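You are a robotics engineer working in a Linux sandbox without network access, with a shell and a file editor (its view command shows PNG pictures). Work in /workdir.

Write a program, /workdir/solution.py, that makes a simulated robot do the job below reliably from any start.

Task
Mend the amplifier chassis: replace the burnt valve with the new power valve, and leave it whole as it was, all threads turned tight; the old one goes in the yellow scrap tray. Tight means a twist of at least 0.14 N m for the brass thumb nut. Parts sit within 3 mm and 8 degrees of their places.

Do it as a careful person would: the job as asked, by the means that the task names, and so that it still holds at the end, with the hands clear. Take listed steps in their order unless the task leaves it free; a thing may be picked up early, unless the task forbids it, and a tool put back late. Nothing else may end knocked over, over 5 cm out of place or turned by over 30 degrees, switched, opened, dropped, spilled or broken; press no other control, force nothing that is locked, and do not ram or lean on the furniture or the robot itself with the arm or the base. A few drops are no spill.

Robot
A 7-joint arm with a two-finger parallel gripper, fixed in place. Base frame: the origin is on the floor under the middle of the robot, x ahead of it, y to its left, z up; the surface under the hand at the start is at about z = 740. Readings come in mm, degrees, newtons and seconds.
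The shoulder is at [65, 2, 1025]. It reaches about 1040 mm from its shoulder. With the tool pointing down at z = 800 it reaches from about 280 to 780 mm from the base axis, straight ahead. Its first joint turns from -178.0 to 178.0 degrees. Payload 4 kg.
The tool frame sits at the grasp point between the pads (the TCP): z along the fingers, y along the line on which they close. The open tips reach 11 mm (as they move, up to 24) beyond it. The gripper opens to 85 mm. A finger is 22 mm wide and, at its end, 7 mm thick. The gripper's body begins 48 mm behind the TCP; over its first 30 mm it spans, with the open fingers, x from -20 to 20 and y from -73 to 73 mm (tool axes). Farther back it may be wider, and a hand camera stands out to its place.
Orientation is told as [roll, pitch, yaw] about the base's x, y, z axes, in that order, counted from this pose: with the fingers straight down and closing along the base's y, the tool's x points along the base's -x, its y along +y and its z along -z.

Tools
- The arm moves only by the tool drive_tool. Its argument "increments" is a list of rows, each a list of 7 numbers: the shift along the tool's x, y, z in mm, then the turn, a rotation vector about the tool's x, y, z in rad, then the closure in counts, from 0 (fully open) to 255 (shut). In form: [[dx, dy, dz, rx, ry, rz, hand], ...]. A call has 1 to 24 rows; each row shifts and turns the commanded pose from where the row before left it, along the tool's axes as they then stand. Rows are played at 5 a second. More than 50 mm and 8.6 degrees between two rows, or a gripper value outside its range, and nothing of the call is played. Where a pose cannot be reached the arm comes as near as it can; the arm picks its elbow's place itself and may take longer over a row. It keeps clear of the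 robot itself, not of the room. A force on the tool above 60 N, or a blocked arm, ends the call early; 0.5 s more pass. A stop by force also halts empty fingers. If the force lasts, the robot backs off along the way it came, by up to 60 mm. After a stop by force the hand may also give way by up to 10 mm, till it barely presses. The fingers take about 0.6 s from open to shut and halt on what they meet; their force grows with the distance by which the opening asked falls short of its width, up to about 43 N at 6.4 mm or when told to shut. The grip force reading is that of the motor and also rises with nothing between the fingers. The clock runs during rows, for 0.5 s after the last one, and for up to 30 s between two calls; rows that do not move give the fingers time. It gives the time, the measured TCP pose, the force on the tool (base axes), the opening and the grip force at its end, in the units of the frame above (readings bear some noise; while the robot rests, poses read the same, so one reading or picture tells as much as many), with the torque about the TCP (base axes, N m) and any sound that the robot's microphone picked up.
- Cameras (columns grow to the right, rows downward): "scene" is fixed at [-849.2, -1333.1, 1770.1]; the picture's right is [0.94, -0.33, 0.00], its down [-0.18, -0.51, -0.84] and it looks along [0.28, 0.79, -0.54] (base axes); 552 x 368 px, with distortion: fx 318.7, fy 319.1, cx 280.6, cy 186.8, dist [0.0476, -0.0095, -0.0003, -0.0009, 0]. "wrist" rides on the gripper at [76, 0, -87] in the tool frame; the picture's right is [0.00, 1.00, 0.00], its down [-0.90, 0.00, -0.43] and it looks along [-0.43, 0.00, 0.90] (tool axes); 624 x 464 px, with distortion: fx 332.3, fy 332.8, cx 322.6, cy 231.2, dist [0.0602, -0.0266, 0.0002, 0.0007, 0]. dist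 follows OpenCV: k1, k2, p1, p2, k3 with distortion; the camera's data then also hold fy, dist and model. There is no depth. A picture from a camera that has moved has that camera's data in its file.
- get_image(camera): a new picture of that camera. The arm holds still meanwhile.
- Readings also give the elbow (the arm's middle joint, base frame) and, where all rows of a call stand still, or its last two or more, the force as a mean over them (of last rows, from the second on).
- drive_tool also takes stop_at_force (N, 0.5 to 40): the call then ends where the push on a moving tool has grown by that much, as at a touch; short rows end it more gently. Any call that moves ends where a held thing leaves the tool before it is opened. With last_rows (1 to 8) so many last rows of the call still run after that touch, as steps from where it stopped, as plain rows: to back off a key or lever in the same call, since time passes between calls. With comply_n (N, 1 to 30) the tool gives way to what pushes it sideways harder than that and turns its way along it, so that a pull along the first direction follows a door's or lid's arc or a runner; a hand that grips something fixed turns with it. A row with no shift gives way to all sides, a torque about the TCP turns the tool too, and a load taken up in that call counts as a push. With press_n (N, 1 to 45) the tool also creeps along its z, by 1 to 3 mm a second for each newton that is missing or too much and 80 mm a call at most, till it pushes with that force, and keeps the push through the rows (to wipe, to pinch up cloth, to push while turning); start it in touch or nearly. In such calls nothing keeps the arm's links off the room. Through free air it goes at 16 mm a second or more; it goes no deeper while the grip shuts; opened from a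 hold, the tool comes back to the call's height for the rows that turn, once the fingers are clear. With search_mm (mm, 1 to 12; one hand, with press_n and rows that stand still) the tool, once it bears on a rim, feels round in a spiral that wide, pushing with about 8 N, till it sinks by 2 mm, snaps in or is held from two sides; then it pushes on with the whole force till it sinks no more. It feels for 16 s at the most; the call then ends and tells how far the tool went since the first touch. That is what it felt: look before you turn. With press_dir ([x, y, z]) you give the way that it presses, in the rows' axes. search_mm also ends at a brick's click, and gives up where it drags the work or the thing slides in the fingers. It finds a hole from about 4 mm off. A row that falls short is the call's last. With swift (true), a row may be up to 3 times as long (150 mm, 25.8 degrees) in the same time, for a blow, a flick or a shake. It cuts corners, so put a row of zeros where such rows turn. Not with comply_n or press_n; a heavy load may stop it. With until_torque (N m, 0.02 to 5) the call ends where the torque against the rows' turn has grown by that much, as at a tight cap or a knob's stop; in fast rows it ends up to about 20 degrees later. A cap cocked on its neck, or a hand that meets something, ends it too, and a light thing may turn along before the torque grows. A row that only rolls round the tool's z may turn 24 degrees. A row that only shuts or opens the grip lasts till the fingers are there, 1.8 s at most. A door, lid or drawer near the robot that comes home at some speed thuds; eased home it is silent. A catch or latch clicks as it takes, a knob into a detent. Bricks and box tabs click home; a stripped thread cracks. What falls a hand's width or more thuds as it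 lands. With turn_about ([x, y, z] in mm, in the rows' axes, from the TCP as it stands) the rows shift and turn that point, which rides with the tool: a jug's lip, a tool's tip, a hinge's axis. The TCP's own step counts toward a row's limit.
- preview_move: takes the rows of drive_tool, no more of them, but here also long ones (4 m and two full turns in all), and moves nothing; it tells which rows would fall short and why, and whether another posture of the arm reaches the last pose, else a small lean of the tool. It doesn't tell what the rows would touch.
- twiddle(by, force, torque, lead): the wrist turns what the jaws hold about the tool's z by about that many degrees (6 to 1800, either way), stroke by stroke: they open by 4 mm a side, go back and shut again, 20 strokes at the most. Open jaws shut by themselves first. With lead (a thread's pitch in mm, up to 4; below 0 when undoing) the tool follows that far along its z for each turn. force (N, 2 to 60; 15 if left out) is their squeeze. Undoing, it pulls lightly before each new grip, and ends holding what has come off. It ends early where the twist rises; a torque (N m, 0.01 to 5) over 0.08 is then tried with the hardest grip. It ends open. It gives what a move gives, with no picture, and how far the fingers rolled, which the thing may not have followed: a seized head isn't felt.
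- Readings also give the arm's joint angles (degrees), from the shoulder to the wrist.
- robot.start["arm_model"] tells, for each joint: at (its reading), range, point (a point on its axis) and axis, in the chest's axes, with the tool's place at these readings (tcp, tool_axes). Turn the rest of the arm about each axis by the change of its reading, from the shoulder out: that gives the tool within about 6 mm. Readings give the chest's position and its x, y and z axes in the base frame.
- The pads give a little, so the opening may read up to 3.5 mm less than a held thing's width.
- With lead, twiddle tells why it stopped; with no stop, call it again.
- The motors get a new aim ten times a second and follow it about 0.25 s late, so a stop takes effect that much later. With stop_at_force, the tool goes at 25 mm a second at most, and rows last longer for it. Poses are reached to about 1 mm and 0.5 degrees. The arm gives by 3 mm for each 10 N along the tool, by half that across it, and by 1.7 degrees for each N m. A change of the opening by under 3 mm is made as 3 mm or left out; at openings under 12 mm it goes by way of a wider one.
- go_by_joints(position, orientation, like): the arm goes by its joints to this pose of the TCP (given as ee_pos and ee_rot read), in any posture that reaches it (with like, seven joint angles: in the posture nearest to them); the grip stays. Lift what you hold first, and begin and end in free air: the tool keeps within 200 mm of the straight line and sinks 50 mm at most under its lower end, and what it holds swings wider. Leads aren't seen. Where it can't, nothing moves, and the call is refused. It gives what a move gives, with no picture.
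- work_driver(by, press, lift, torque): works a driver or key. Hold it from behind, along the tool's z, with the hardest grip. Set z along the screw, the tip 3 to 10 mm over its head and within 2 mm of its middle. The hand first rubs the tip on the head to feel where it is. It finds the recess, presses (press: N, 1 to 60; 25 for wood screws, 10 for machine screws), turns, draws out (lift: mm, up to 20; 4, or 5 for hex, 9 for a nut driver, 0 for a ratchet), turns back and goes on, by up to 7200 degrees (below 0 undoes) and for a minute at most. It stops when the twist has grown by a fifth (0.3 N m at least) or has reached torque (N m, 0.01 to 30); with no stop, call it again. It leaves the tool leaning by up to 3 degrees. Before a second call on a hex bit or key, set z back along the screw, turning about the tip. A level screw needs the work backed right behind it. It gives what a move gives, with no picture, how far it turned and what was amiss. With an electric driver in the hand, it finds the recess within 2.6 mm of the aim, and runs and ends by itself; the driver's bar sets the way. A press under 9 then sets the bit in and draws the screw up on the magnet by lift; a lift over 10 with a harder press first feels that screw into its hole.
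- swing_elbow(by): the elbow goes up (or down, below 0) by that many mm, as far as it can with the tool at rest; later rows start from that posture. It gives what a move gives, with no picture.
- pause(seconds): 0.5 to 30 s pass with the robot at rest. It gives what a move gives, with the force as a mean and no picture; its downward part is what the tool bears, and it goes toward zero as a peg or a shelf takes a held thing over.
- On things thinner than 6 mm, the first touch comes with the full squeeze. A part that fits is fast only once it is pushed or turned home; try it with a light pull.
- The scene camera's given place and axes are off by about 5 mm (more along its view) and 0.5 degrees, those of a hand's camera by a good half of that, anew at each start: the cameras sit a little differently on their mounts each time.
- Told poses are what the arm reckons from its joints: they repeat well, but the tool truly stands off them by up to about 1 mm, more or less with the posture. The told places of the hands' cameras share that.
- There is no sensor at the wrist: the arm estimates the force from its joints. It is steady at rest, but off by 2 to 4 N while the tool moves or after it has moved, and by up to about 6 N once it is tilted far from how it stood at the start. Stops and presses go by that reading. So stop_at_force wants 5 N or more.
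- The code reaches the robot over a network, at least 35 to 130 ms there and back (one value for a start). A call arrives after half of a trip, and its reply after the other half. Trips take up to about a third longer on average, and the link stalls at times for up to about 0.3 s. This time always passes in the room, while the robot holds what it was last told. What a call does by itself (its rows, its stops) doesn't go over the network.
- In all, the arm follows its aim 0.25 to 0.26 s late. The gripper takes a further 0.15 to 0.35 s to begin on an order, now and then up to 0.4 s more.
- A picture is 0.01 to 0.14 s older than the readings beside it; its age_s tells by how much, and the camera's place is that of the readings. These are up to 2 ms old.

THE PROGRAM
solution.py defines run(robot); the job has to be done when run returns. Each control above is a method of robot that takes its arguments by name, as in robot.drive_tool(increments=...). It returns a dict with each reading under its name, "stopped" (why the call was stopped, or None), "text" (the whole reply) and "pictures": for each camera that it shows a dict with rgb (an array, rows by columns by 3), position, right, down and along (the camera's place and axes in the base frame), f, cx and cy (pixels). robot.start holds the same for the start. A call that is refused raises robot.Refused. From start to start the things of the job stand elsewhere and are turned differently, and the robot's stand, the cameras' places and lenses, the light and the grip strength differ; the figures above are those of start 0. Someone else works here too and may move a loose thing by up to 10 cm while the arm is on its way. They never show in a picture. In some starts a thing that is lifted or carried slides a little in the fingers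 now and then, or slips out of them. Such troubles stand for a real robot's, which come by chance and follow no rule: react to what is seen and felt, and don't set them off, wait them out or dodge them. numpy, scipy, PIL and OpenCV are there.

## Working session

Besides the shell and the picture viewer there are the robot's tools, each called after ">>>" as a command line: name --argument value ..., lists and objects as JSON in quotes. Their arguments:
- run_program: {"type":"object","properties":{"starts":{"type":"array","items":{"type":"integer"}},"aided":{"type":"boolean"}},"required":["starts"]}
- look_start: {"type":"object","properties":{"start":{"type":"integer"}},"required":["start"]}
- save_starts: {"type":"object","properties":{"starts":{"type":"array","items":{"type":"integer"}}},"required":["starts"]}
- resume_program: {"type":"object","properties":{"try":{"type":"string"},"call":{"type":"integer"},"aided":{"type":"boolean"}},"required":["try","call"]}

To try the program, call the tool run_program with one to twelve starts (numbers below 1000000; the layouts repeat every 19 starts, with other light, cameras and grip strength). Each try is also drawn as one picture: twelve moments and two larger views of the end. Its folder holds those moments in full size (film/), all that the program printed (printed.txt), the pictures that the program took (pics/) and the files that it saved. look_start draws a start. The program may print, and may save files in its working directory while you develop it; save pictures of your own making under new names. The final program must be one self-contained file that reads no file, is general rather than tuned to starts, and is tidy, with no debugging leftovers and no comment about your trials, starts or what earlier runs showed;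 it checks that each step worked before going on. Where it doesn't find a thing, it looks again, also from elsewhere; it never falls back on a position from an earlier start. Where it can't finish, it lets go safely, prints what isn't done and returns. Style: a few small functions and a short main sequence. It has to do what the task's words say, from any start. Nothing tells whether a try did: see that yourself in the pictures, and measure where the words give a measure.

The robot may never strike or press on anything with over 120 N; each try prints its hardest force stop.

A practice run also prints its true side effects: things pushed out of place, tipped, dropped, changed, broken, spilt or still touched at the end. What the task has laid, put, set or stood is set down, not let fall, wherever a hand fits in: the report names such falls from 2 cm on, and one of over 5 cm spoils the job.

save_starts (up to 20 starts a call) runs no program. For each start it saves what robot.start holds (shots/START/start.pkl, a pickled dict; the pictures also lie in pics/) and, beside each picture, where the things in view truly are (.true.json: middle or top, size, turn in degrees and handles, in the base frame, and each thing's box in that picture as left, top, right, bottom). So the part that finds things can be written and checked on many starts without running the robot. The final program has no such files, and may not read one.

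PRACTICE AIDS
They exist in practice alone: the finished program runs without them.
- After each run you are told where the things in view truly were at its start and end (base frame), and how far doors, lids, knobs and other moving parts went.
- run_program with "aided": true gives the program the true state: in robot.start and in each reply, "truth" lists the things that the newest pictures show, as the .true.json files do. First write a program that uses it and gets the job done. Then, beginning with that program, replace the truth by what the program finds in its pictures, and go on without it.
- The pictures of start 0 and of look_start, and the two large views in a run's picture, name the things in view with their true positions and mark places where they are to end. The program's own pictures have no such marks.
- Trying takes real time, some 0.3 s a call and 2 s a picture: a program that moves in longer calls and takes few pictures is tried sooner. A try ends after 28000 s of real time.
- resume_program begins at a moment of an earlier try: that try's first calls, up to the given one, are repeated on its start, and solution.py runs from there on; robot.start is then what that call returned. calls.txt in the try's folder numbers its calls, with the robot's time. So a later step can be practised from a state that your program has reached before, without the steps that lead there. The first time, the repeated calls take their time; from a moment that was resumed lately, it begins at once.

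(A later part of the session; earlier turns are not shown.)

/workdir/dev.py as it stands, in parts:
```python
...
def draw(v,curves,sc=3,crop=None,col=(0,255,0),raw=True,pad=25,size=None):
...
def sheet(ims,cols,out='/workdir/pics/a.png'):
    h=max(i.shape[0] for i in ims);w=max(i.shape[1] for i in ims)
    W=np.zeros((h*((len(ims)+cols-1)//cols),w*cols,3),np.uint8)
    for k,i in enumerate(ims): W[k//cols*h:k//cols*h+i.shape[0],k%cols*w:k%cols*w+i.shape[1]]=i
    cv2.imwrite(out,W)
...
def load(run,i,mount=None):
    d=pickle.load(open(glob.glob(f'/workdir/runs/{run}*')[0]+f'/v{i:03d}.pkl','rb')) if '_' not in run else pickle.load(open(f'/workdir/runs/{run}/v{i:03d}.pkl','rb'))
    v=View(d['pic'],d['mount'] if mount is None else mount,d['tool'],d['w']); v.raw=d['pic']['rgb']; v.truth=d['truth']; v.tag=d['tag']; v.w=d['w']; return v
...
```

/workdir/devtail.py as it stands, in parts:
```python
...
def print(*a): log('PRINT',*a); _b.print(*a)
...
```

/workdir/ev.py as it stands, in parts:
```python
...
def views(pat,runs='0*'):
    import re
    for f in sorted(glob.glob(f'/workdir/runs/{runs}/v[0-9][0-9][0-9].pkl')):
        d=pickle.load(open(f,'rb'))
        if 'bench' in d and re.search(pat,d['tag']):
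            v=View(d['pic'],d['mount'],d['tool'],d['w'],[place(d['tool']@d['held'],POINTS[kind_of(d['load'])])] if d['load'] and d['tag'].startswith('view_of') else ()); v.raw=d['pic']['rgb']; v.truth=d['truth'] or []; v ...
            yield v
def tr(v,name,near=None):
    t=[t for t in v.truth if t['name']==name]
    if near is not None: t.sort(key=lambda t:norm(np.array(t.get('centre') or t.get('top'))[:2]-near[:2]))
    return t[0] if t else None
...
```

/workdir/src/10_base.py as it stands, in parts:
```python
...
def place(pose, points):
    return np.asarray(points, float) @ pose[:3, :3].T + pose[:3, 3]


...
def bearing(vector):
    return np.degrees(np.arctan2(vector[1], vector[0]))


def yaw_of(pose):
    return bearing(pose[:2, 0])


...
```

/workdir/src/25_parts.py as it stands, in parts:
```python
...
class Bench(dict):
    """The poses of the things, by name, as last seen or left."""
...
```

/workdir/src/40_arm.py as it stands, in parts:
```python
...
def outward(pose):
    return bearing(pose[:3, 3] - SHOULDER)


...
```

```bash
cd /workdir; cat src/50_find.py
```

```text
# ---------------------------------------------------------------- finding things

def lookouts(arm, pose, distance):
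    """Views (view, place looked at, distance): close over a pose, from farther off and other sides, then all over."""
    places = [(pose, scale * distance, slant, side)
              for scale, slant, side in ((1, 0, None), (1.7, 0, 90), (1.7, 20, -90), (2, 20, 180))]
    places += [(arm.bench["board"] @ shift(x, y), 380, 0, None)
               for x, y in ((0, -90), (220, -40), (220, 100), (0, 120), (-220, 100), (-220, -40))]
    for where, far, slant, side in places:
        with suppress(Blocked):
            yield arm.view_of(where[:3, 3], far, slant, side and outward(where) + side), where, far


def is_close(view, pose, distance):
    """Whether a view shows a place from near by and near its middle."""
    x, y, z = place(inv(view.camera), pose[:3, 3])
    return z < 1.4 * distance and np.hypot(x, y + 0.14 * z) < z / 5


def find(arm, kind, guess):
    """Look for a thing that stands level on the board."""
    for view, where, far in lookouts(arm, guess, kind.distance):
        pose = kind.sight(view, flat(*where[:2, 3], yaw_of(guess), guess[2, 3]), 0.6 * far)
        if pose is not None and not is_close(view, pose, kind.distance):
            pose = kind.sight(arm.view_of(pose[:3, 3], kind.distance), pose, 30)
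        if pose is not None:
            return pose
    raise Failed(f"the {kind.name} was not found")


def find_board(arm):
    """Look around for the grey board; gives a view of it."""
    view, first = arm.look(), outward(arm.pose)
    for side in sorted(range(-120, 121, 40), key=lambda side: abs(side - first)):
        for _ in range(3):
            score, guess = next(BOARD.search(view, shift(z=MAT), 850))
            if score < 0.25:
                break
            view = arm.view_of(guess[:3, 3], BOARD.distance)
            board = BOARD.sight(view, guess, 60)
            if board is not None:
                arm.bench["board"] = facing(board, outward(board) - 90)
                return view
        view = arm.view_of(place(flat(*SHOULDER[:2], side), (550, 0, MAT)), BOARD.distance)
    raise Failed("the board was not found")


def find_chassis(arm):
    """Find the chassis again, in case it has been moved with all that is on it."""
    bench = arm.bench
    old, new = bench["chassis"], find(arm, CHASSIS, bench["chassis"])
    if gap(old, new)[0] > 3 or gap(old, new)[1] > 1.5:
        bench.update({name: new @ inv(old) @ pose for name, pose in bench.items() if pose[2, 3] > PLATE - 1})


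def find_tray(arm):
    arm.bench["tray"] = find(arm, TRAY, arm.bench["tray"])


def calibrate(arm):
    """Work out the camera's mounting error and the chassis' exact pose from views of the two nuts."""
    bench = arm.bench
    near = min(map(bench.seat, STUDS), key=lambda pose: norm(pose[:2, 3]))
    views = [arm.view_of(bench.on_chassis(0, NUT_TOP)[:3, 3], GUARD.distance)]
    over = flat(*near[:2, 3], outward(near), NUT_TOP)
    for side, height in ((60, 140), (60, 55), (-60, 55), (-120, 110)):
        poses = arm.choose([(back / 5, [over @ shift(-back, 0, height) @ hand(side)]) for back in (0, 20, 40, 60)], 8)
        if poses:
            arm.travel(*poses)
            views.append(arm.look())
    seen = []
    for view, (name, x) in product(views, STUDS.items()):
        guesses = [pose for _, pose in NUT.matches(view, bench.seat(name), 18)] + [bench.seat(name)]
        nut, quality = fit_pose([view], nut_outline, guesses, NUT.leeway)
        if quality > 0.65:
            seen.append((view, x, view.pixels(nut[:3, 3])))

    def misses(numbers):
        chassis = bench.on_chassis(0, NUT_TOP) @ flat(*numbers[6:])
        return np.concatenate([view.pixels(place(chassis, (x, 0, 0)), view.told @ twist(numbers[:6])) - pixel
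                               for view, x, pixel in seen] + [numbers[:3] / 6, numbers[3:6] / 0.6])

    fit = least_squares(misses, np.zeros(9), loss="soft_l1")
    if len(seen) < 5 or len({x for _, x, _ in seen}) < 2 or np.median(np.abs(fit.fun)) > 1:
        raise Failed("the nuts were not seen well enough")
    arm.mount, bench["chassis"] = fit.x[:6], bench["chassis"] @ flat(*fit.x[6:])


def survey(arm):
    """Find board, chassis, tray and block."""
    bench = arm.bench
    bench.clear()
    view = find_board(arm)
    _, guess = next(GUARD.search(view, raised(bench["board"], GUARD_TOP - MAT), 300))
    bench["chassis"] = find(arm, CHASSIS, raised(guess, PLATE - GUARD_TOP))
    bench["guard"] = bench.seat("guard")
    calibrate(arm)
    bench.update({name: bench.seat(name) for name in ("guard", *STUDS)})
    bench["good valve"], bench["burnt valve"] = (bench.on_chassis(x, SOCKET_TOP) for x in (-SOCKET_X, SOCKET_X))
    _, bench["tray"] = next(TRAY.search(view, raised(bench["board"], 20), 380))
    bench["block"] = bench["new valve"] = bench["board"] @ BLOCK_ON_BOARD


def tell_valves_apart(arm):
    """The burnt valve is the one with a milky instead of a black dome."""
    bench, names = arm.bench, ("burnt valve", "good valve")
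    dome = np.array([circle(0, 0, 64.2 + 11.9 * np.cos(a), 13.7 * np.sin(a), 12) for a in (0.2, 0.4, 0.6, 0.8)])
    for slant in (0, 20, 30):
        view = arm.view_of(bench.on_chassis(0, GUARD_TOP)[:3, 3], 200, slant)
        shades = [np.median(view.colours(place(bench[name], dome)).min(axis=2)) + 10 for name in names]
        if max(shades) > 1.8 * min(shades):
            bench["good valve"], bench["burnt valve"] = (bench[names[i]] for i in np.argsort(shades))
            return
    raise Failed("neither valve looks burnt")


# ---------------------------------------------------------------- finding loose parts

def seen_resting(bench, name, view, pose, below):
    """A part's pose moved along the line of sight till it rests on what is lower than that height."""
    for _ in range(2):
        ray = pose[:3, 3] - view.camera[:3, 3]
        pose = shift(*ray / ray[2] * (bench.rest(name, pose, below) - pose)[2, 3]) @ pose
    return pose


def spotted(bench, name, view, where, half):
    """Where a view shows a part on the board, the plate or higher up: (level pose, floor there), likeliest first."""
    kind, found = kind_of(name), []
    twins = [pose for other, pose in bench.items() if other != name and kind_of(other) == kind]
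    for floor in (floor for floor in (MAT, PLATE, GUARD_TOP) if floor < view.camera[2, 3] - 90):
        for score, pose in PARTS[name].matches(view, flat(*where[:2, 3], 0, floor + RESTING[kind]), half):
            lying = seen_resting(bench, name, view, pose @ USUAL[kind], floor + 10)
            pose = lying @ inv(USUAL[kind])
            x, y, _ = place(inv(bench["board"]), pose[:3, 3])
            if (abs(x) < 450 and abs(y) < 220 and lowest(name, lying) > floor - 45
                    and all(gap(lying, twin)[0] > 14 for twin in twins)
                    and bench.buried(pose[:3, 3], view.camera[:3, 3], name) < 5):
                found.append((gap(pose, where)[0] / 1000 - score, len(found), pose, floor))
    return [match[2:] for match in sorted(found)]


def shows_collar(view, nut):
    """Whether a nut seen from above lies on its head."""
    return fit_pose([view], lambda eye: pieces(circle(0, 0, 0, 6.5, 20)), [nut], (0.3, 0.3, 0, 0, 0, 0))[1] > 0.6


def examine(arm, name, view, guess, floor):
    """The exact pose of a part spotted in a close view, or None; one that lies askew takes a second view."""
    bench, kind, usual = arm.bench, PARTS[name], USUAL[kind_of(name)]
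    seat = facing(bench.seat(name), yaw_of(guess))
    seats = [seat] if norm(seat[:2, 3] - guess[:2, 3]) < 15 and floor > PLATE else []
    slid = [guess @ shift(x) @ usual for x in (0, -10, 10, -20, 20) if abs(x) < kind.size / 5]
    pose, quality = fit_pose([view], kind.outline, seats + slid, kind.leeway)
    if quality > kind.quality + 0.17:
        return pose @ shift(z=-NUT_HEIGHT) @ turn("x", 180) if kind is NUT and shows_collar(view, pose) else pose
    guesses = [seen_resting(bench, name, view, guess @ rest, below)
               for below in (floor + 10, np.inf) for rest in kind.rests]
    guesses = list({each.round().tobytes(): each for each in guesses}.values())
    aside = arm.view_of(guess[:3, 3], kind.distance, 30)
    far = max(5, kind.size / 6)
    pose, quality = fit_pose([view, aside], kind.outline, guesses, (far, far, far, 8, 8, 8),
                             partial(bench.bears, name))
    if askew(name, pose) < 8:
        level = pose @ inv(usual)
        pose = flat(*level[:2, 3], yaw_of(level), level[2, 3]) @ usual
    rested = bench.rest(name, pose, lowest(name, pose) + 5)
    return None if quality < kind.quality else rested if gap(pose, rested)[0] < 5 else pose


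def find_lying(arm, name):
    """Find a part on the board, beside it or on the chassis, whichever way up it lies."""
    bench, distance, usual = arm.bench, PARTS[name].distance, USUAL[kind_of(name)]
    last = bench[name]
    for view, where, far in lookouts(arm, last @ inv(usual), distance):
        for guess, floor in spotted(bench, name, view, where, 0.7 * far)[:3]:
            close, bench[name] = view, guess @ usual
            if not is_close(view, guess, distance):
                close = arm.view_of(guess[:3, 3], distance)
            for guess, floor in spotted(bench, name, close, guess, distance / 5)[:1]:
                pose = examine(arm, name, close, guess, floor)
                if pose is not None:
                    return facing(pose, yaw_of(last))
        bench[name] = last
    raise Missing(f"the {name} was not found")


def sight(view, name, pose):
    """The exact pose of a part that should rest at about this one."""
    leeway = (3, 3, 0, 0, 0, 0 if is_upright(pose) and name != "guard" else 3)
    seen, quality = fit_pose([view], PARTS[name].outline, [pose], leeway)
    if quality < (0.45 if kind_of(name) == "valve" or askew(name, pose) > 8 else 0.6):
        raise Failed(f"the {name} is not where it should be")
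    return seen


def find_in_socket(arm, name):
    """The pose of a valve that stands in the free socket, be it only half in; None if it does not."""
    socket = arm.bench.seat(name)
    views = [arm.view_of(place(socket, (0, 0, 40)), 170, 35, yaw_of(socket) + side) for side in (50, 130)]
    leaning = [socket @ flat(0, 0, yaw, 9) @ turn("y", 14) for yaw in range(0, 360, 45)]
    valve, quality = fit_pose(views, PARTS[name].outline, [socket, raised(socket, 10), *leaning], (2, 2, 3, 3, 3, 0))
    return valve if quality > 0.55 else None


def find_in_block(arm):
    """The pose of the new valve, turned by its stripe, if it stands in its block; None if it does not."""
    block, stripe, valve = arm.bench["block"], yaw_of(arm.bench["new valve"]) + 90, None
    for yaw in sorted(outward(block) + np.array([15, 115, -115]), key=lambda yaw: abs(wrap(yaw - stripe))):
        view = arm.view_of(place(block, (0, 0, 25)), 180, 40, yaw)
        _, seen = next(BLOCK.search(view, block, 20))
        pose, quality = fit_pose([view], valve_outline, [block, seen], (5, 5, 0, 0, 0, 0))
        if quality > 0.6:
            valve, striped = pose, with_stripe(view, pose)
            if striped is not None:
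                return striped
        if valve is None:
            return None
    return flat(*valve[:2, 3], outward(block) + 90, BLOCK_TOP)


def is_over(pose, seat):
    return is_upright(pose) and norm(pose[:2, 3] - seat[:2, 3]) < 30


def locate(arm, name):
    """Find a part again, beginning where it was last."""
    bench, pose = arm.bench, None
    if name == "new valve" and is_over(bench[name], bench["block"]):
        pose = find_in_block(arm)
    elif kind_of(name) == "valve" and is_over(bench[name], bench.seat(name)):
        pose = find_in_socket(arm, name)
    bench[name] = find_lying(arm, name) if pose is None else pose
```

```bash
cd /workdir; cat src/60_handle.py
```

```text
# ---------------------------------------------------------------- ways to hold a part

def top_grasp(name, yaw):
    """The hand straight over a nut or the guard."""
    return shift(z=GRIP_HEIGHT[kind_of(name)]) @ hand(yaw)


def valve_grasp(along, side, lean):
    """The hand on a valve: that far up, the camera that far round from the stripe, leaning off the valve's axis."""
    return shift(z=along) @ hand(90 + side, -lean) @ shift(z=-15)


def stands_up(grasp):
    """Whether a valve in this grasp can be set upright with the hand well over the bench."""
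    return grasp[2, 2] < -0.55 and grasp[2, 0] < 0 and grasp[2, 3] > 40


def set_down(name, held, most=80):
    """A held part's pose over a floor at the origin, as near to how it usually lies as the hand can lean.

    A guard on its back stays so, unless it can be leant well past standing on its end to tip onto its feet.
    """
    kind, up = kind_of(name), held[:3, 2]
    if kind == "valve":
        up = unit(up * up[2] - (0, 0, 1))
    if kind == "guard" and tilt_of(held) < min(115 - most, 65):
        up, most = -up, 90
    leans = np.linspace(min(most, np.degrees(np.arccos(np.clip(-up[2], -1, 1)))), 0, 14)
    axis = unit(np.cross(up, (0, 0, -1)))
    ups = Rotation.from_rotvec(-leans[:, None] * axis, degrees=True).apply((0, 0, -1))
    part = (place(held, POINTS[kind]) @ ups.T).min(axis=0)
    fingers = (hand_points(OPENING[kind] - 4) @ ups.T).min(axis=0) - 1.5
    best = np.argmax(np.minimum(fingers - part, -5))
    pose = DOWN @ twist(np.r_[0, 0, 0, leans[best] * axis]) @ held
    x, y, _ = place(pose, POINTS[kind]).mean(axis=0)
    tipping = 84 * (np.sign(pose[0, 0]) - pose[0, 0]) * np.sign(pose[2, 0]) if kind == "guard" else 0
    return shift(-x - tipping, -y, -min(part[best], fingers[best])) @ pose


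def grip_lines(kind):
    """Where the fingers can close on a part, in its frame: (cost, point, direction)."""
    across = circle(0, 0, 0, 1, 28)[:14]
    if kind == "guard":
        return [(abs(x) / 30 + 2 * way[2], (x, 0, -8.5), way) for x in range(-72, 73, 18) for way in np.eye(3)[1:]]
    if kind == "nut":
        return [(0, (0, 0, -4.5), way) for way in across] + [(2, (0, 0, -6.5), np.eye(3)[2])]
    return [(abs(along - 46) / 10, (0, 0, along), way) for along in (10, 32, 38, 44, 50, 56, 62) for way in across]


def pinches(name, pose):
    """Tool poses (cost, pose) that close on a part where it lies, as deep as its floor lets the fingers go."""
    kind = kind_of(name)
    fingers, tip, floor = hand_points(WIDTH[kind]), fingertip(WIDTH[kind]), lowest(name, pose) + 1.2
    for (cost, point, way), flip in product(grip_lines(kind), (1, -1)):
        point, y = place(pose, point), flip * pose[:3, :3] @ way
        if abs(y[2]) > 0.46:
            continue
        z, over = unit(y * y[2] - (0, 0, 1)), shift(*point)
        over[:3, :3] = np.c_[np.cross(y, z), y, z]
        for lean in (0, -12, 12, -25, 25, -37, 37, -47, 47, -58, 58):
            tool = over @ turn("y", lean) @ shift(z=-10 - abs(lean) / 7.5)
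            tool = raised(tool, max(0, floor - place(tool, fingers)[:, 2].min()))
            x, _, depth = place(inv(tool), point)
            if abs(x) < 9.5 and depth < tip - 1.5 and place(inv(tool) @ pose, POINTS[kind])[:, 2].min() > -44:
                yield cost + 4 * abs(y[2]) + (lean / 50) ** 2 + max(0, depth - tip + 6) / 2, tool


def loose_grasps(name, pose):
    """Grasps (cost, tool pose in the part's frame) of a part that lies anyhow; the cheap ones can set it right."""
    for cost, tool in pinches(name, pose):
        grasp = inv(pose) @ tool
        if name == "new valve":
            yield cost + (((180 - tilt_of(grasp)) / 50) ** 2 if stands_up(grasp) else 10), grasp
        else:
            yield cost + askew(name, set_down(name, inv(grasp))) / 8, grasp


# ---------------------------------------------------------------- taking and setting down

def plan_grasp(arm, name, grasps):
    """Open the fingers for a part; gives the way to the best of the grasps (cost, tool pose in its frame), or None."""
    part = arm.bench[name]
    arm.grip(OPENING[kind_of(name)])
    return arm.choose([(cost, [part @ grasp @ BACK, part @ grasp]) for cost, grasp in grasps], 1.5, name)


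def reach_for(arm, name, grasps):
    """Bring the open fingers round a part, making sure on the way that it is still there."""
    bench = arm.bench
    poses = plan_grasp(arm, name, grasps)
    if poses is None:
        raise Missing(f"the {name} is out of reach")
    grasp = inv(bench[name]) @ poses[1]
    arm.travel(*poses)
    first = sight(arm.look(), name, bench[name])
    arm.settle(between(first @ grasp, first @ grasp @ BACK, 0.7))
    bench[name] = sight(arm.look(), name, first)
    if gap(first, bench[name])[0] > 3:
        raise Failed(f"the {name} has moved")
    if arm.move(bench[name] @ grasp, 5, stop_at_force=10) and gap(arm.pose, bench[name] @ grasp)[0] > 3:
        arm.draw_back()
        raise Failed(f"the fingers met something on their way to the {name}")


def take(arm, name, grasps):
    """Grip a part and lift it straight off its place."""
    reach_for(arm, name, grasps)
    opened = arm.opening
    width = np.ptp(place(inv(arm.pose) @ arm.bench[name], POINTS[kind_of(name)])[:, 1])
    arm.grip(0)
    if not -7 < arm.width - width < 2.5:
        arm.grip(opened)
        arm.draw_back()
        raise Failed(f"the {name} is not between the fingers")
    arm.hold(name, arm.bench[name])
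    lift(arm)


def lift(arm):
    name, start = arm.load, arm.aim
    if arm.move(raised(start, 25), 4, stop_at_force=38):
        arm.move(start, 4, stop_at_force=10)
        arm.release()
        raise Failed(f"the {name} does not come free")


def check_load(arm):
    """Measure how the upright load sits in the fingers, down which it may have slid; gives the view."""
    view, name = arm.look(), arm.load
    leeway = {"nut": (0.5, 0.5, 4, 0, 0, 0), "guard": (2, 2, 3, 1.5, 1.5, 1), "valve": (2, 2, 3, 1.5, 1.5, 1.5)}
    guesses = [raised(arm.carried, -slid) for slid in range(0, 25, 6)]
    pose, quality = fit_pose([view], PARTS[name].outline, guesses, leeway[kind_of(name)])
    if quality < 0.5:
        raise Failed(f"the {name} is not seen in the fingers")
    arm.hold(name, pose)
    return view


def hover(arm, places, height=40, room=0.5):
    """Carry the load to that height over the best of the places (cost, pose); gives that place."""
    tools = [(cost, arm.carrying(pose)) for cost, pose in places]
    poses = arm.choose([(cost, [raised(tool, height), tool, tool @ BACK]) for cost, tool in tools], room)
    if poses is None:
        raise Blocked(f"no place for the {arm.load} is in reach")
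    arm.travel(*poses)
    return poses[1] @ arm.held


def height_over(arm, seat):
    return arm.carried[2, 3] - seat[2, 3]


def put_down(arm, places):
    """Set the load down on the best of the places."""
    seat = hover(arm, places, 30, 4.5)
    for _ in range(3):
        arm.move(arm.carrying(raised(seat, -5)), 4, stop_at_force=7)
        if height_over(arm, seat) < 6:
            break
    if height_over(arm, seat) > 20:
        raise Failed(f"something is in the way of the {arm.load}")
    arm.release()


def touch_down(arm, seat, start):
    """Lower the load from a height over its seat until it touches."""
    arm.settle(arm.carrying(raised(seat, start)))
    arm.move(arm.carrying(raised(seat, -3)), 2, stop_at_force=7)


def lower(arm, seat, start, enough):
    """Lower the load onto its seat, feeling for the way in if it stops short; tells if it is in."""
    touch_down(arm, seat, start)
    if height_over(arm, seat) > enough:
        arm.press(10, search_mm=3)
    return height_over(arm, seat) <= enough


def open_places(bench, kind):
    """Level poses (cost, pose) where a kind of part lies free: on the mat or, for the guard, at need beside it."""
    plan, things = place(USUAL[kind], POINTS[kind]) * (1, 1, 0), bench.things(floor=MAT)
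    for y, x, yaw in product(range(-110, 111, 20), range(-380, 381, 20), range(0, 360, 30)):
        along, across, _ = np.abs(place(flat(x, y, yaw), plan)).T
        beside = kind == "guard" and abs(x) > 303
        inside = min(150 - across.max(), min(along.min() - 316, 430 - along.max()) if beside else 305 - along.max())
        spot = bench["board"] @ flat(x, y, yaw, beside * (TABLE - MAT))
        room = min(inside, clearance(spot, plan, things)) if inside > 4 else 0
        if room > 4:
            far = max(0, norm(spot[:2, 3] - SHOULDER[:2]) - 550)
            yield far / 50 + (40 - room) / 10 + max(0, 10 - room) + max(0, -70 - y) / 40 + 4 * beside, spot


def free_spots(arm, name, tool, held, most):
    """Poses (cost, pose) to which a part is soon carried from this tool pose, first those where it can be retaken."""
    kind, rest, awkward = kind_of(name), set_down(name, held, most), []
    lies = shift(z=GUARD_HEIGHT) if kind == "guard" and tilt_of(rest) < 90 else rest
    again = sorted(loose_grasps(name, lies), key=cost_of)[:2 if askew(name, lies) < 8 else 16]
    costs, spots = zip(*open_places(arm.bench, kind), (np.inf, tool))
    start, ends = (tool @ held)[:3, 3], (np.array(spots) @ rest)[:, :3, 3]
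    crossing = arm.bench.buried(np.r_[start[:2], PLATE - 5], ends * (1, 1, 0) + (0, 0, PLATE - 5), name)
    turns = np.array([gap(tool, spot @ rest @ inv(held))[1] for spot in spots])
    ways = norm(ends[:, :2] - start[:2], axis=1)
    costs = costs + ways / 100 + 5 * (ways < 30) + crossing / 40 + turns / 100 + 1.5 * (turns > 50)
    for i in np.argsort(costs)[:-1]:
        if np.isfinite(arm.effort(spots[i] @ rest @ inv(held), kind)):
            efforts = [cost - again[0][0] + arm.effort(spots[i] @ lies @ grasp, kind) for cost, grasp in again]
            if np.isfinite(efforts).any():
                yield costs[i] + min(efforts), spots[i] @ rest
            else:
                awkward.append((costs[i] + 30, spots[i] @ rest))
    yield from awkward


def sparing_guard(arm, spots):
    """The spots for a nut, dearer where they take the best place from the guard."""
    grasp = min(guard_grasps(arm.bench), key=cost_of)[1]
    wanted = islice(free_spots(arm, "guard", arm.bench["guard"] @ grasp, inv(grasp), 0), 60)
    kept = [solid for _, pose in sorted(wanted, key=cost_of)[:1] for solid in part_solids("guard", 0, pose)]
    return [(cost - min(20, clearance(spot, POINTS["nut"], kept)), spot) for cost, spot in spots]


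def park(arm):
    """Set the load down on a free place, with the hand leaning less if it has to."""
    for most in (80, 66, 45, 20):
        spots = islice(free_spots(arm, arm.load, arm.pose, arm.held, most), 250)
        if arm.load in STUDS and arm.bench.is_mounted("guard"):
            spots = sparing_guard(arm, spots)
        with suppress(Blocked):
            return put_down(arm, spots)
    raise Failed(f"there is no room for the {arm.load}")


def lies_ready(name, pose):
    return askew(name, pose) < 1 and lowest(name, pose) < MAT + 2


def lay_out(arm, name, grasps):
    """See to it that a nut or the guard, unless it is mounted, lies level where grasps(bench) can take it."""
    bench = arm.bench
    for _ in range(5):
        locate(arm, name)
        if bench.is_mounted(name) or lies_ready(name, bench[name]) and plan_grasp(arm, name, grasps(bench)):
            return
        take(arm, name, loose_grasps(name, bench[name]))
        park(arm)
    raise Failed(f"the {name} could not be laid the right way up")
```

```bash
cd /workdir; cat src/70_job.py
```

```text
# ---------------------------------------------------------------- the new valve

def standing_grasps(sides):
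    return [(abs(side) / 20 + abs(lean - 20) / 15 + (along - 46) / 8, valve_grasp(along, side, lean))
            for side in sides for lean in (15, 20, 25, 35, 45) for along in (46, 50, 54, 58)]


def plugging_grasps(bench):
    """Grasps that show the camera the stripe and leave the hand room at the socket."""
    solids = chassis_solids(bench["chassis"]) + Bench.shapes["valve"](bench["good valve"])
    fingers, grasps = hand_points(OPENING["valve"]), []
    for cost, grasp in standing_grasps(range(-50, 51, 10)):
        tool = bench.seat("new valve") @ grasp
        room = min(clearance(pose, fingers, solids) for pose in steps_between(tool, tool @ BACK, 14))
        if room > 2.5:
            grasps.append((cost + posture([raised(tool, 40), tool])[0] + 0.6 * max(0, 6 - room), grasp))
    return [(cost, grasp) for cost, grasp in grasps if np.isfinite(cost)]


def check_stripe(arm):
    """Measure how the upright valve sits in the fingers, with its stripe if that is in sight; gives the view."""
    view = check_load(arm)
    striped = with_stripe(view, arm.carried)
    if striped is not None:
        arm.hold(arm.load, striped)
    return view


def stand_in_block(arm):
    """Stand the held valve in its block, turned as far as the arm allows to where it is easily taken for the socket."""
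    block, grasps = arm.bench["block"], sorted(plugging_grasps(arm.bench), key=cost_of)[:50]
    places = [flat(*block[:2, 3], yaw, BLOCK_TOP) for yaw in range(0, 360, 10)]
    hover(arm, [(0, pose) for pose in places], 45)
    check_stripe(arm)
    efforts = [(min(cost + arm.effort(pose @ grasp, "valve") for cost, grasp in grasps), pose) for pose in places]
    seat = hover(arm, [(min(cost + gap(pose, other)[1] / 4 for cost, other in efforts), pose) for pose in places], 45)
    for _ in range(3):
        seen = BLOCK.sight(check_load(arm), block, 12)
        arm.bench["block"] = block = block if seen is None else seen
        seat[:2, 3] = block[:2, 3]
        if lower(arm, seat, 18, 4):
            return arm.release()
        arm.move(arm.carrying(raised(seat, 45)), 5)
    raise Failed("the new valve does not go into its block")


def put_by(arm):
    """Free the hand: the new valve goes into its block if it can, anything else onto the mat."""
    if arm.load == "new valve" and stands_up(inv(arm.held)):
        with suppress(Failed):
            stand_in_block(arm)
    if arm.load:
        park(arm)


def ready_spare(arm):
    """Get the new valve to stand in its block so that it can be taken for the socket; gives the grasps for that."""
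    bench, name = arm.bench, "new valve"
    grasps = plugging_grasps(bench)
    for _ in range(8):
        locate(arm, name)
        if is_over(bench[name], bench["block"]) and plan_grasp(arm, name, grasps) is not None:
            return grasps
        standing = is_upright(bench[name])
        take(arm, name, standing_grasps(range(-180, 180, 10)) if standing else loose_grasps(name, bench[name]))
        put_by(arm)
    raise Failed("the new valve could not be set upright")


def push_home(arm, socket):
    """Push the held valve down the rest of its way; tells if it is home."""
    for force in (32, 40):
        if 1.5 < height_over(arm, socket) < 12.5 and "snap" in arm.press(force):
            break
    return height_over(arm, socket) < 2.5


def plug_in(arm):
    """Push the held valve into the socket, stripe to the front and a little to the back so that its key clears."""
    socket = arm.bench.seat("new valve")
    hover(arm, [(0, socket)], 45)
    for aside in ((0, 1.2), (0, 2.2), (1, 1.2), (-1, 1.2), (0, 0), (0, 1.2, 3), (0, 1.2, -3)):
        seat = SOCKET.sight(check_stripe(arm), socket, 10)
        if seat is None:
            raise Failed("the socket is not where it should be")
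        room = clearance(arm.carrying(seat), hand_points(round(arm.width)), arm.bench.things())
        if place(inv(arm.held), (0, 0, 15))[2] > 62 or room < -1:
            raise Failed("the new valve has shifted too far in the fingers")
        touch_down(arm, seat @ flat(*aside), 17)
        if push_home(arm, seat):
            check_load(arm)
            arm.settle(arm.carrying(flat(*seat[:2, 3], yaw_of(arm.carried), arm.carried[2, 3])))
            return arm.release()
        arm.move(raised(arm.pose, 40 - height_over(arm, seat)), 4)
    raise Failed("the new valve does not go into its socket")


def fit_spare(arm):
    """Plug the new valve into the free socket and see that it stands home and upright; if not, push it so."""
    bench, name = arm.bench, "new valve"
    if not bench.is_mounted(name):
        take(arm, name, ready_spare(arm))
        plug_in(arm)
    for tilt in (2.5, 4, 6):
        locate(arm, name)
        if not bench.is_mounted(name):
            break
        if bench[name][2, 3] < SOCKET_TOP + 2 and tilt_of(bench[name]) < tilt:
            return
        reach_for(arm, name, standing_grasps(range(-90, 91, 10)))
        arm.grip(0)
        arm.hold(name, bench[name])
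        arm.settle(arm.carrying(flat(*arm.carried[:2, 3], yaw_of(arm.carried), arm.carried[2, 3])))
        arm.press(32)
        arm.release()
    raise Failed("the new valve is not home in its socket")


# ---------------------------------------------------------------- the burnt valve

def tray_places(arm):
    """Poses (cost, pose) for the held valve on the tray's floor, level or with one end a little raised."""
    tray = arm.bench["tray"]
    for rest in (set_down(arm.load, arm.held, lean) for lean in range(25, 70, 10)):
        for yaw in range(0, 360, 10):
            pose = flat(*tray[:2, 3], yaw_of(tray) + yaw, TRAY_FLOOR) @ rest
            if askew(arm.load, pose) < 25 and clearance(pose, POINTS["valve"], tray_solids(tray)[1:]) > 4:
                yield askew(arm.load, pose) / 5, pose


def scrap(arm):
    """Pull the burnt valve, or pick it up, until it is seen to lie in the tray."""
    bench, name = arm.bench, "burnt valve"
    for _ in range(4):
        find_tray(arm)
        if not bench.is_mounted(name):
            locate(arm, name)
        if np.all(np.abs(place(inv(bench["tray"]) @ bench[name], [(0, 0, 0), (0, 0, 64)])) < (60, 45, 20)):
            return
        upright = [(abs(side) / 60 + (45 - lean) / 5 + (along - 48) / 8, valve_grasp(along, side, lean))
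                   for side in range(-180, 180, 10) for lean in (25, 35, 45) for along in (48, 52, 56)]
        take(arm, name, upright if is_upright(bench[name]) else loose_grasps(name, bench[name]))
        find_tray(arm)
        put_down(arm, tray_places(arm))
    raise Failed("the burnt valve does not stay in the tray")


def remove_burnt_valve(arm):
    """Scrap the burnt valve; if it is out and gets lost from sight, it is looked for again at the end."""
    with suppress(Missing):
        scrap(arm)
    if arm.bench.is_mounted("burnt valve"):
        raise Failed("the burnt valve is still in its socket")


# ---------------------------------------------------------------- guard and nuts

def guard_grasps(bench):
    grasps = top_grasp("guard", 0), top_grasp("guard", 180)
    return [(min(posture([bench.seat("guard") @ grasp])[0], 50), grasp) for grasp in grasps]


def remove_guard(arm):
    if arm.bench.is_mounted("guard"):
        take(arm, "guard", [(cost, raised(grasp, -9)) for cost, grasp in guard_grasps(arm.bench)])
        park(arm)
    lay_out(arm, "guard", guard_grasps)
    if arm.bench.is_mounted("guard"):
        raise Failed("the guard is still on its studs")


def fit_guard(arm):
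    bench = arm.bench
    lay_out(arm, "guard", guard_grasps)
    if not bench.is_mounted("guard"):
        take(arm, "guard", guard_grasps(bench))
        seat = hover(arm, [(yaw, bench.seat("guard") @ turn("z", yaw)) for yaw in (0, 180)], 45)
        check_load(arm)
        if not lower(arm, seat, 22, 2.5):
            arm.move(raised(arm.pose, 30), 5)
            raise Failed("the guard does not go onto its studs")
        arm.release()


def turning_grasp(bench, name, sense):
    """The grasp of a nut from which the wrist has a whole swing left in that sense."""
    return top_grasp(name, outward(bench.seat(name)) - 60 * sense - yaw_of(bench[name]))


def nut_grasps(name, bench):
    return [(abs(off) / 40, turn("z", off) @ turning_grasp(bench, name, 1)) for off in range(-180, 180, 15)]


def unscrew(arm, name):
    """Turn a nut up its stud till it comes off in the fingers."""
    bench = arm.bench
    reach_for(arm, name, [(0, turning_grasp(bench, name, -1))])
    while bench[name][2, 3] < NUT_TOP + THREAD - PITCH:
        arm.spin(-1)
        bench[name] = raised(bench[name], PITCH * SWING / 360)
    if not any("come off" in arm.twiddle(-720) for _ in range(2)):
        arm.grip(OPENING["nut"])
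        arm.draw_back()
        raise Failed(f"the {name} does not come off")
    arm.opening = 0
    arm.hold(name, arm.pose @ inv(top_grasp(name, 0)))
    lift(arm)


def remove_nut(arm, name):
    """Undo a nut and park it; one that falls out of reach may have to wait till the chassis is open."""
    if arm.bench.is_mounted(name):
        unscrew(arm, name)
        park(arm)
    with suppress(Missing):
        lay_out(arm, name, partial(nut_grasps, name))
    if arm.bench.is_mounted(name):
        raise Failed(f"the {name} is still on its stud")


def gather_nuts(arm):
    for name in STUDS:
        if not lies_ready(name, arm.bench[name]):
            lay_out(arm, name, partial(nut_grasps, name))


def set_on_stud(arm, name):
    """Bring a nut onto the start of its thread and leave the open fingers round it."""
    bench = arm.bench
    take(arm, name, nut_grasps(name, bench))
    stud = raised(bench.seat(name), THREAD)
    seat = hover(arm, [(0, flat(*stud[:2, 3], yaw_of(hand(outward(stud) - 60) @ arm.held), stud[2, 3]))], 35)
    check_load(arm)
    if not lower(arm, seat, 13, 3):
        arm.move(raised(arm.pose, 30), 5)
        raise Failed(f"the {name} does not go onto its stud")
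    bench[name], arm.load = flat(*arm.carried[:2, 3], 0, stud[2, 3]), None
    arm.grip(WIDTH["nut"] + 10)
    arm.settle(bench[name] @ turning_grasp(bench, name, 1))


def tighten(arm, name):
    """Turn the nut between the fingers down until a further twist no longer moves it."""
    bench = arm.bench
    while bench[name][2, 3] > NUT_TOP + 1.2 * PITCH:
        arm.spin(1)
        bench[name] = raised(bench[name], -PITCH * SWING / 360)
    bench[name] = flat(*bench[name][:2, 3], 0, NUT_TOP)
    tight = False
    for _ in range(8):
        was_tight, tight = tight, "torque" in arm.twiddle(720, torque=TIGHT)
        if was_tight and tight and abs(arm.state["fingers rolled"]) < 90:
            return arm.draw_back()
        if arm.width < WIDTH["nut"] / 2:
            break
        arm.move(raised(arm.pose, NUT_TOP + GRIP_HEIGHT["nut"] - arm.pose[2, 3]))
    arm.draw_back()
    raise Failed(f"the {name} does not get tight")


def fit_nut(arm, name):
    lay_out(arm, name, partial(nut_grasps, name))
    if arm.bench.is_mounted(name):
        reach_for(arm, name, [(0, turning_grasp(arm.bench, name, 1))])
    else:
        set_on_stud(arm, name)
    tighten(arm, name)


# ---------------------------------------------------------------- the job

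def attempt(arm, step):
    """Do a step; if it fails, look where the chassis is now, free the hand and go on from the state reached."""
    for arm.whim in (0, 0, 2, 4, 6, 8):
        try:
            put_by(arm)
            return step(arm)
        except (Failed, arm.robot.Refused) as failure:
            print(f"Trouble: {failure}.")
        if step is not survey:
            with suppress(Failed, arm.robot.Refused):
                find_chassis(arm)
                if not arm.load:
                    arm.grip(OPENING["guard"])
    raise Failed("the step keeps failing")


def hands_clear(arm):
    """Set down what is held, where it is if there is no better place, and go up."""
    with suppress(Failed, arm.robot.Refused):
        put_by(arm)
    if arm.load:
        arm.move(raised(arm.pose, TABLE - lowest(arm.load, arm.carried)), 5, stop_at_force=7)
        arm.release()
    arm.go_up()
    arm.move(raised(arm.pose, 40))


def run(robot):
    arm = Arm(robot, Bench())
    steps = [("find the things", survey),
             ("stand the new valve ready", ready_spare),
             *[(f"take off the {name}", partial(remove_nut, name=name)) for name in STUDS],
             ("take off the guard", remove_guard),
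             ("tell which valve is burnt", tell_valves_apart),
             ("take out the burnt valve", remove_burnt_valve),
             ("have both nuts at hand", gather_nuts),
             ("plug in the new valve", fit_spare),
             ("put the guard back", fit_guard),
             *[(f"tighten the {name}", partial(fit_nut, name=name)) for name in STUDS],
             ("see the burnt valve lie in the tray", scrap)]
    try:
        while steps:
            attempt(arm, steps[0][1])
            del steps[0]
        print("The amplifier is mended.")
    except (Failed, robot.Refused):
        print("Not done: " + "; ".join(task for task, _ in steps) + ".")
    with suppress(Failed, robot.Refused):
        hands_clear(arm)
```

```bash
cd /workdir; grep -n -E "PRINT|LOCATED|look (3[0-9]|4[0-9]|[0-9]|1[0-9])\]" runs/027_start202/log.txt | cut -c1-220 | head -90; cat ev.py; cat t78.py; cat devtail.py
```

```text
1:  [look 0] find_board<survey
3:  [look 1] view_of<find_board<survey
5:  [look 2] view_of<lookouts<find<survey
7:  [look 3] view_of<calibrate<survey
9:  [look 4] calibrate<survey
11:  [look 5] calibrate<survey
13:  [look 6] calibrate<survey
15:  [look 7] calibrate<survey
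18:  [look 8] view_of<find_in_block<locate<locate
22:  [look 9] view_of<lookouts<find_lying<locate
24:  [look 10] view_of<find_lying<locate<locate
26:  [look 11] view_of<examine<find_lying<locate
27:LOCATED new valve chassis [260. 172. -39.] board [204. 133.  16.] tilt 92
32:  [look 12] reach_for<take<ready_spare
35:  [look 13] reach_for<take<ready_spare
42:  [look 14] check_load<check_stripe<stand_in_block<put_by
44:  [look 15] check_load<stand_in_block<put_by<ready_spare
51:  [look 16] view_of<find_in_block<locate<locate
55:  [look 17] view_of<find_in_block<locate<locate
59:  [look 18] view_of<find_in_block<locate<locate
60:LOCATED new valve chassis [267. 102. -38.] board [203.  62.  16.] tilt 0
64:  [look 19] reach_for<unscrew<remove_nut
79:PRINT Trouble: the left nut slipped out of the fingers.
112:LOCATED left nut chassis [-151. -108.  -42.] board [-239.  -92.   13.] tilt 0
139:LOCATED right nut chassis [193.  39. -42.] board [121.  10.  13.] tilt 0
159:  [look 30] view_of<lookouts<find_lying<locate
160:LOCATED guard chassis [456.  33. -48.] board [381. -29.   7.] tilt 0
163:  [look 31] view_of<tell_valves_apart
165:  [look 32] view_of<lookouts<find<find_tray
171:  [look 33] reach_for<take<scrap<remove_burnt_valve
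174:  [look 34] reach_for<take<scrap<remove_burnt_valve
181:  [look 35] view_of<lookouts<find<find_tray
187:  [look 36] view_of<lookouts<find<find_tray
189:  [look 37] view_of<lookouts<find_lying<locate
190:LOCATED burnt valve chassis [331. -26. -35.] board [250. -73.  20.] tilt 92
194:  [look 38] view_of<find_in_block<locate<locate
198:  [look 39] view_of<find_in_block<locate<locate
202:  [look 40] view_of<find_in_block<locate<locate
203:LOCATED new valve chassis [269. 103. -38.] board [204.  63.  16.] tilt 0
209:  [look 41] reach_for<take<fit_spare
212:  [look 42] reach_for<take<fit_spare
219:  [look 43] check_load<check_stripe<plug_in<fit_spare
225:  [look 44] check_load<plug_in<fit_spare
231:  [look 45] view_of<find_in_socket<locate<locate
235:  [look 46] view_of<find_in_socket<locate<locate
236:LOCATED new valve chassis [29.  0.  5.] board [-47.  -7.  60.] tilt 1
240:  [look 47] view_of<lookouts<find_lying<locate
241:LOCATED guard chassis [456.  33. -48.] board [381. -29.   7.] tilt 0
247:  [look 48] reach_for<take<fit_guard
250:  [look 49] reach_for<take<fit_guard
266:LOCATED left nut chassis [-151. -108.  -42.] board [-239.  -92.   13.] tilt 0
303:LOCATED right nut chassis [193.  39. -42.] board [121.  10.  13.] tilt 0
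342:LOCATED burnt valve chassis [331. -27. -35.] board [249. -73.  20.] tilt 92
343:PRINT The amplifier is mended.
import sys,time
from dev import *
def views(pat,runs='0*'):
    import re
    for f in sorted(glob.glob(f'/workdir/runs/{runs}/v[0-9][0-9][0-9].pkl')):
        d=pickle.load(open(f,'rb'))
        if 'bench' in d and re.search(pat,d['tag']):
            v=View(d['pic'],d['mount'],d['tool'],d['w'],[place(d['tool']@d['held'],POINTS[kind_of(d['load'])])] if d['load'] and d['tag'].startswith('view_of') else ()); v.raw=d['pic']['rgb']; v.truth=d['truth'] or []; v.d=d; v.id=f.split('/')[-2]+':'+f[-7:-4]
            yield v
def tr(v,name,near=None):
    t=[t for t in v.truth if t['name']==name]
    if near is not None: t.sort(key=lambda t:norm(np.array(t.get('centre') or t.get('top'))[:2]-near[:2]))
    return t[0] if t else None
def true_chassis(v):
    t=tr(v,'amplifier chassis')
    return None if t is None else flat(*t['centre'][:2],t['yaw'],PLATE)@shift(0,-22.3)
from ev import *
ims=[]
for v in views('plug_in|find_in_socket|fit_guard|set_on_stud',sys.argv[1]):
    b=Bench(v.d['bench']); s=b.seat('new valve')
    t=tr(v,'power valve',s[:3,3]); print(v.id,v.d['tag'][:30],t)
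    if 'plug_in' in v.d['tag'] or 'socket' in v.d['tag']: ims.append(draw(v,[place(s,[(0,0,0),(0,0,76),(0,-30,0),(30,0,0),(-30,0,0)])],size=450,pad=50))
sheet(ims,4)


# ---- development logging
import pickle as _pk, sys as _sys, time as _time
np.set_printoptions(precision=2,suppress=True,linewidth=200)
_look=Arm.look; _note=Arm.note; _N=[0]; _T=[None]; _L=open('log.txt','w',buffering=1)
_W0=_time.time()
def log(*a): _L.write(' '.join(map(str,a))+'\n')
def _chain(n=4):
    f=_sys._getframe(2); out=[]
    while f and len(out)<n:
        if f.f_code.co_name not in ('<lambda>','run','_look2','_note2','_run_code','<module>','<listcomp>','attempt','main') and not f.f_code.co_name.startswith('_'): out.append(f.f_code.co_name)
        f=f.f_back
    return '<'.join(out)
def _look2(self,past_load=False):
    r=self.robot.get_image(camera='wrist'); pic=r['pictures']['wrist']; _T[0]=r.get('truth')
    tag=_chain()
    _pk.dump(dict(pic={k:v for k,v in pic.items()},tool=self.pose,w=self.width,mount=self.mount,truth=_T[0],tag=tag,bench=dict(self.bench),load=self.load,held=self.held),open(f'v{_N[0]:03d}.pkl','wb'))
    log(f'  [look {_N[0]}] {tag}'); _N[0]+=1
    b=[list(product(*zip(low,high))) for low,high in finger_boxes(self.width)]+(self.load_points() if past_load else [])
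    return View(pic,self.mount,[place(self.pose,p) for p in b])
def _note2(self,r):
    keys=('time_s','ee_pos','ee_rot','contact_force','torque','gripper_width','grip_force','joint angles','elbow','chest','joints allow','mean force')
    extra=' | '.join(l[:160] for l in r['text'].split('\n') if not l.startswith(keys))
    log('    t%.0f'%r['time_s'],'W%.0f'%(_time.time()-_W0),_chain(3),r['ee_pos'],r['ee_rot'],'F',r['contact_force'],'Tz',r['torque'][2],'w',r['gripper_width'],'q',np.int32(r['joint angles']).tolist(),extra)
    return _note(self,r)
Arm.look=_look2; Arm.note=_note2
def truth(name):
    return [t for t in (_T[0] or []) if name in t['name']]
def tr(name):
    for t in truth(name): log('      TRUE',t['name'],t.get('centre',t.get('top')),t.get('yaw'),t.get('tilt'))
def xyz(p): return None if p is None else '%.1f %.1f %.1f yaw %.1f z-axis %s'%(*p[:3,3],yaw_of(p),p[:3,2].round(3))
import builtins as _b
def print(*a): log('PRINT',*a); _b.print(*a)
_locate=locate
def locate(arm,name):
    _locate(arm,name); p=arm.bench[name]; log('LOCATED',name,'chassis',place(inv(arm.bench['chassis']),p[:3,3]).round(),'board',place(inv(arm.bench['board']),p[:3,3]).round(),'tilt %.0f'%tilt_of(p))
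```

```bash
cd /workdir; cat dev.py | head -80; cat > t90.py <<'E'
from ev import *
ims=[]
for i in (14,15,16,17,18,38,39,40,41,42,43,44):
    v=load('027_start202',i); b=Bench(v.d['bench'])
    p=b['new valve'] if 'new valve' in b else v.d['tool']@v.d['held']
    print(i,v.d['tag'][:30],tr(v,'power valve',p[:3,3]), bearing(v.camera[:3,3]-p[:3,3]))
    ims.append(draw(v,[place(p,[(0,0,0),(0,0,40),(0,-20,0),(20,0,0),(-20,0,0)])],size=400,pad=30))
sheet(ims,4)
E
python t90.py
```

```text
import pickle,glob
exec(''.join(open(f).read() for f in sorted(glob.glob('/workdir/src/[0-9]*.py'))))
_View=View
def View(pic,mount,tool,w,extra=()):
    v=_View(pic,mount,[place(tool,list(product(*zip(a,b)))) for a,b in finger_boxes(w)]+list(extra)); v.tool=tool; return v
np.set_printoptions(precision=2,suppress=True,linewidth=160)
def tool_of(p,r):
    T=shift(*p); T[:3,:3]=Rotation.from_euler('xyz',r,degrees=True).as_matrix(); return T@DOWN
def old(run,i,mount=np.zeros(6),w=85.3):
    p,r,pic,tr=pickle.load(open(f'/workdir/runs/{run}/v{i:02d}.pkl','rb'))
    v=View(pic,mount,tool_of(p,r),w); v.raw=pic['rgb']; return v
def draw(v,curves,sc=3,crop=None,col=(0,255,0),raw=True,pad=25,size=None):
    px=[v.pixels(c) for c in curves]
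    im=np.uint8(v.raw if raw else np.nan_to_num(v.rgb,nan=255))[...,::-1]
    if crop is None:
        a=np.vstack(px); crop=(*np.maximum(a.min(0)-pad,0).astype(int),*np.minimum(a.max(0)+pad,(624,464)).astype(int))
    x0,y0,x1,y1=crop
    if x1<=x0 or y1<=y0: x0,y0,x1,y1=0,0,624,464
    if size: sc=size/max(x1-x0,y1-y0)
    im=cv2.resize(im[y0:y1,x0:x1],None,fx=sc,fy=sc,interpolation=cv2.INTER_CUBIC)
    for p in px:
        for q in ((p-(x0,y0)+.5)*sc-.5): cv2.circle(im,(int(q[0]*8),int(q[1]*8)),8,col,-1,cv2.LINE_AA,3)
    return im
def sheet(ims,cols,out='/workdir/pics/a.png'):
    h=max(i.shape[0] for i in ims);w=max(i.shape[1] for i in ims)
    W=np.zeros((h*((len(ims)+cols-1)//cols),w*cols,3),np.uint8)
    for k,i in enumerate(ims): W[k//cols*h:k//cols*h+i.shape[0],k%cols*w:k%cols*w+i.shape[1]]=i
    cv2.imwrite(out,W)
from truths import things
def shot(i):
    s=pickle.load(open(f'/workdir/shots/{i}/start.pkl','rb')); pic=s['pictures']['wrist']
    v=View(pic,np.zeros(6),tool_of(s['ee_pos'],s['ee_rot']),s['gripper_width']); v.raw=pic['rgb']; return v
def true_board(i):
    tr,y=things(i%19)['yellow scrap tray inside'][0]
    return flat(*tr[:2],y)@shift(-222,75)
def load(run,i,mount=None):
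    d=pickle.load(open(glob.glob(f'/workdir/runs/{run}*')[0]+f'/v{i:03d}.pkl','rb')) if '_' not in run else pickle.load(open(f'/workdir/runs/{run}/v{i:03d}.pkl','rb'))
    v=View(d['pic'],d['mount'] if mount is None else mount,d['tool'],d['w']); v.raw=d['pic']['rgb']; v.truth=d['truth']; v.tag=d['tag']; v.w=d['w']; return v
def nviews(run): return len(glob.glob(f'/workdir/runs/{run}/v[0-9][0-9][0-9].pkl'))
def plot(x,ys,w=450,h=200,ymax=255,xr=None):
    im=np.full((h,w,3),255,np.uint8); xr=xr or (x.min(),x.max())
    ys=np.asarray(ys).reshape(len(x),-1)
    for k in range(ys.shape[1]):
        ok=np.isfinite(ys[:,k]); cv2.polylines(im,[np.int32(np.c_[(x[ok]-xr[0])/(xr[1]-xr[0])*w,h-ys[ok,k]/ymax*h])],False,[(0,0,255),(0,160,0),(255,0,0),(0,0,0)][k%4])
    return imTraceback (most recent call last):
  File "/workdir/t90.py", line 4, in <module>
    v=load('027_start202',i); b=Bench(v.d['bench'])
                                      ^^^
AttributeError: 'View' object has no attribute 'd'
```

View /workdir/pics/a.png

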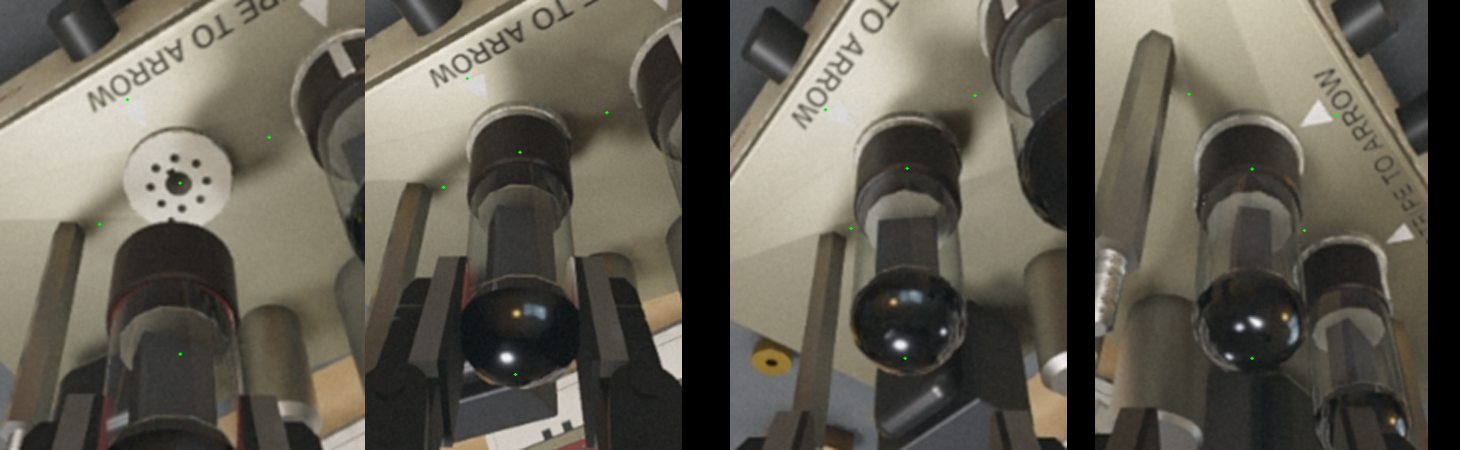

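```bash
cd /workdir; cat > t90.py <<'E'
from ev import *
ims=[]
for v in views('','027_start202'):
    i=int(v.id[-3:])
    if i not in (14,15,16,17,18,38,39,40,41,42,43,44): continue
    b=Bench(v.d['bench'])
    p=b['new valve'] if 'new valve' in b else v.d['tool']@v.d['held']
    t=tr(v,'power valve',p[:3,3])
    print(i,v.d['tag'][:30],t and (t.get('centre'),t.get('yaw'),t.get('tilt')), 'eye bearing',bearing(v.camera[:3,3]-p[:3,3]).round(), 'believed yaw',yaw_of(p).round(), 'outward',outward(p).round())
    ims.append(draw(v,[place(p,[(0,0,0),(0,0,40),(0,-20,0),(20,0,0),(-20,0,0)])],size=400,pad=30))
sheet(ims,4)
E
python t90.py
```

```text
14 check_load<check_stripe<stand_ ([531.0, 295.0, 841.0], -106.0, 2) eye bearing -102.0 believed yaw -90.0 outward 32.0
15 check_load<stand_in_block<put_ ([531.0, 294.0, 843.0], -106.0, 1) eye bearing -103.0 believed yaw -90.0 outward 32.0
16 view_of<find_in_block<locate<l ([531.0, 298.0, 798.0], -106.0, 0) eye bearing -135.0 believed yaw -90.0 outward 32.0
17 view_of<find_in_block<locate<l ([531.0, 298.0, 798.0], -106.0, 0) eye bearing 105.0 believed yaw -90.0 outward 32.0
18 view_of<find_in_block<locate<l ([531.0, 298.0, 798.0], -106.0, 0) eye bearing -30.0 believed yaw -90.0 outward 32.0
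38 view_of<find_in_block<locate<l ([532.0, 298.0, 798.0], -106.0, 0) eye bearing -30.0 believed yaw 122.0 outward 32.0
39 view_of<find_in_block<locate<l ([532.0, 298.0, 798.0], -106.0, 0) eye bearing 104.0 believed yaw 122.0 outward 32.0
40 view_of<find_in_block<locate<l ([532.0, 298.0, 798.0], -106.0, 0) eye bearing -134.0 believed yaw 122.0 outward 32.0
41 reach_for<take<fit_spare ([532.0, 298.0, 798.0], -106.0, 0) eye bearing 2.0 believed yaw 122.0 outward 32.0
42 reach_for<take<fit_spare ([532.0, 298.0, 798.0], -106.0, 0) eye bearing 2.0 believed yaw 122.0 outward 32.0
43 check_load<check_stripe<plug_i ([307.0, 430.0, 887.0], 78.0, 0) eye bearing -173.0 believed yaw -54.0 outward 60.0
44 check_load<plug_in<fit_spare ([308.0, 432.0, 841.0], 79.0, 1) eye bearing -174.0 believed yaw -54.0 outward 60.0
```

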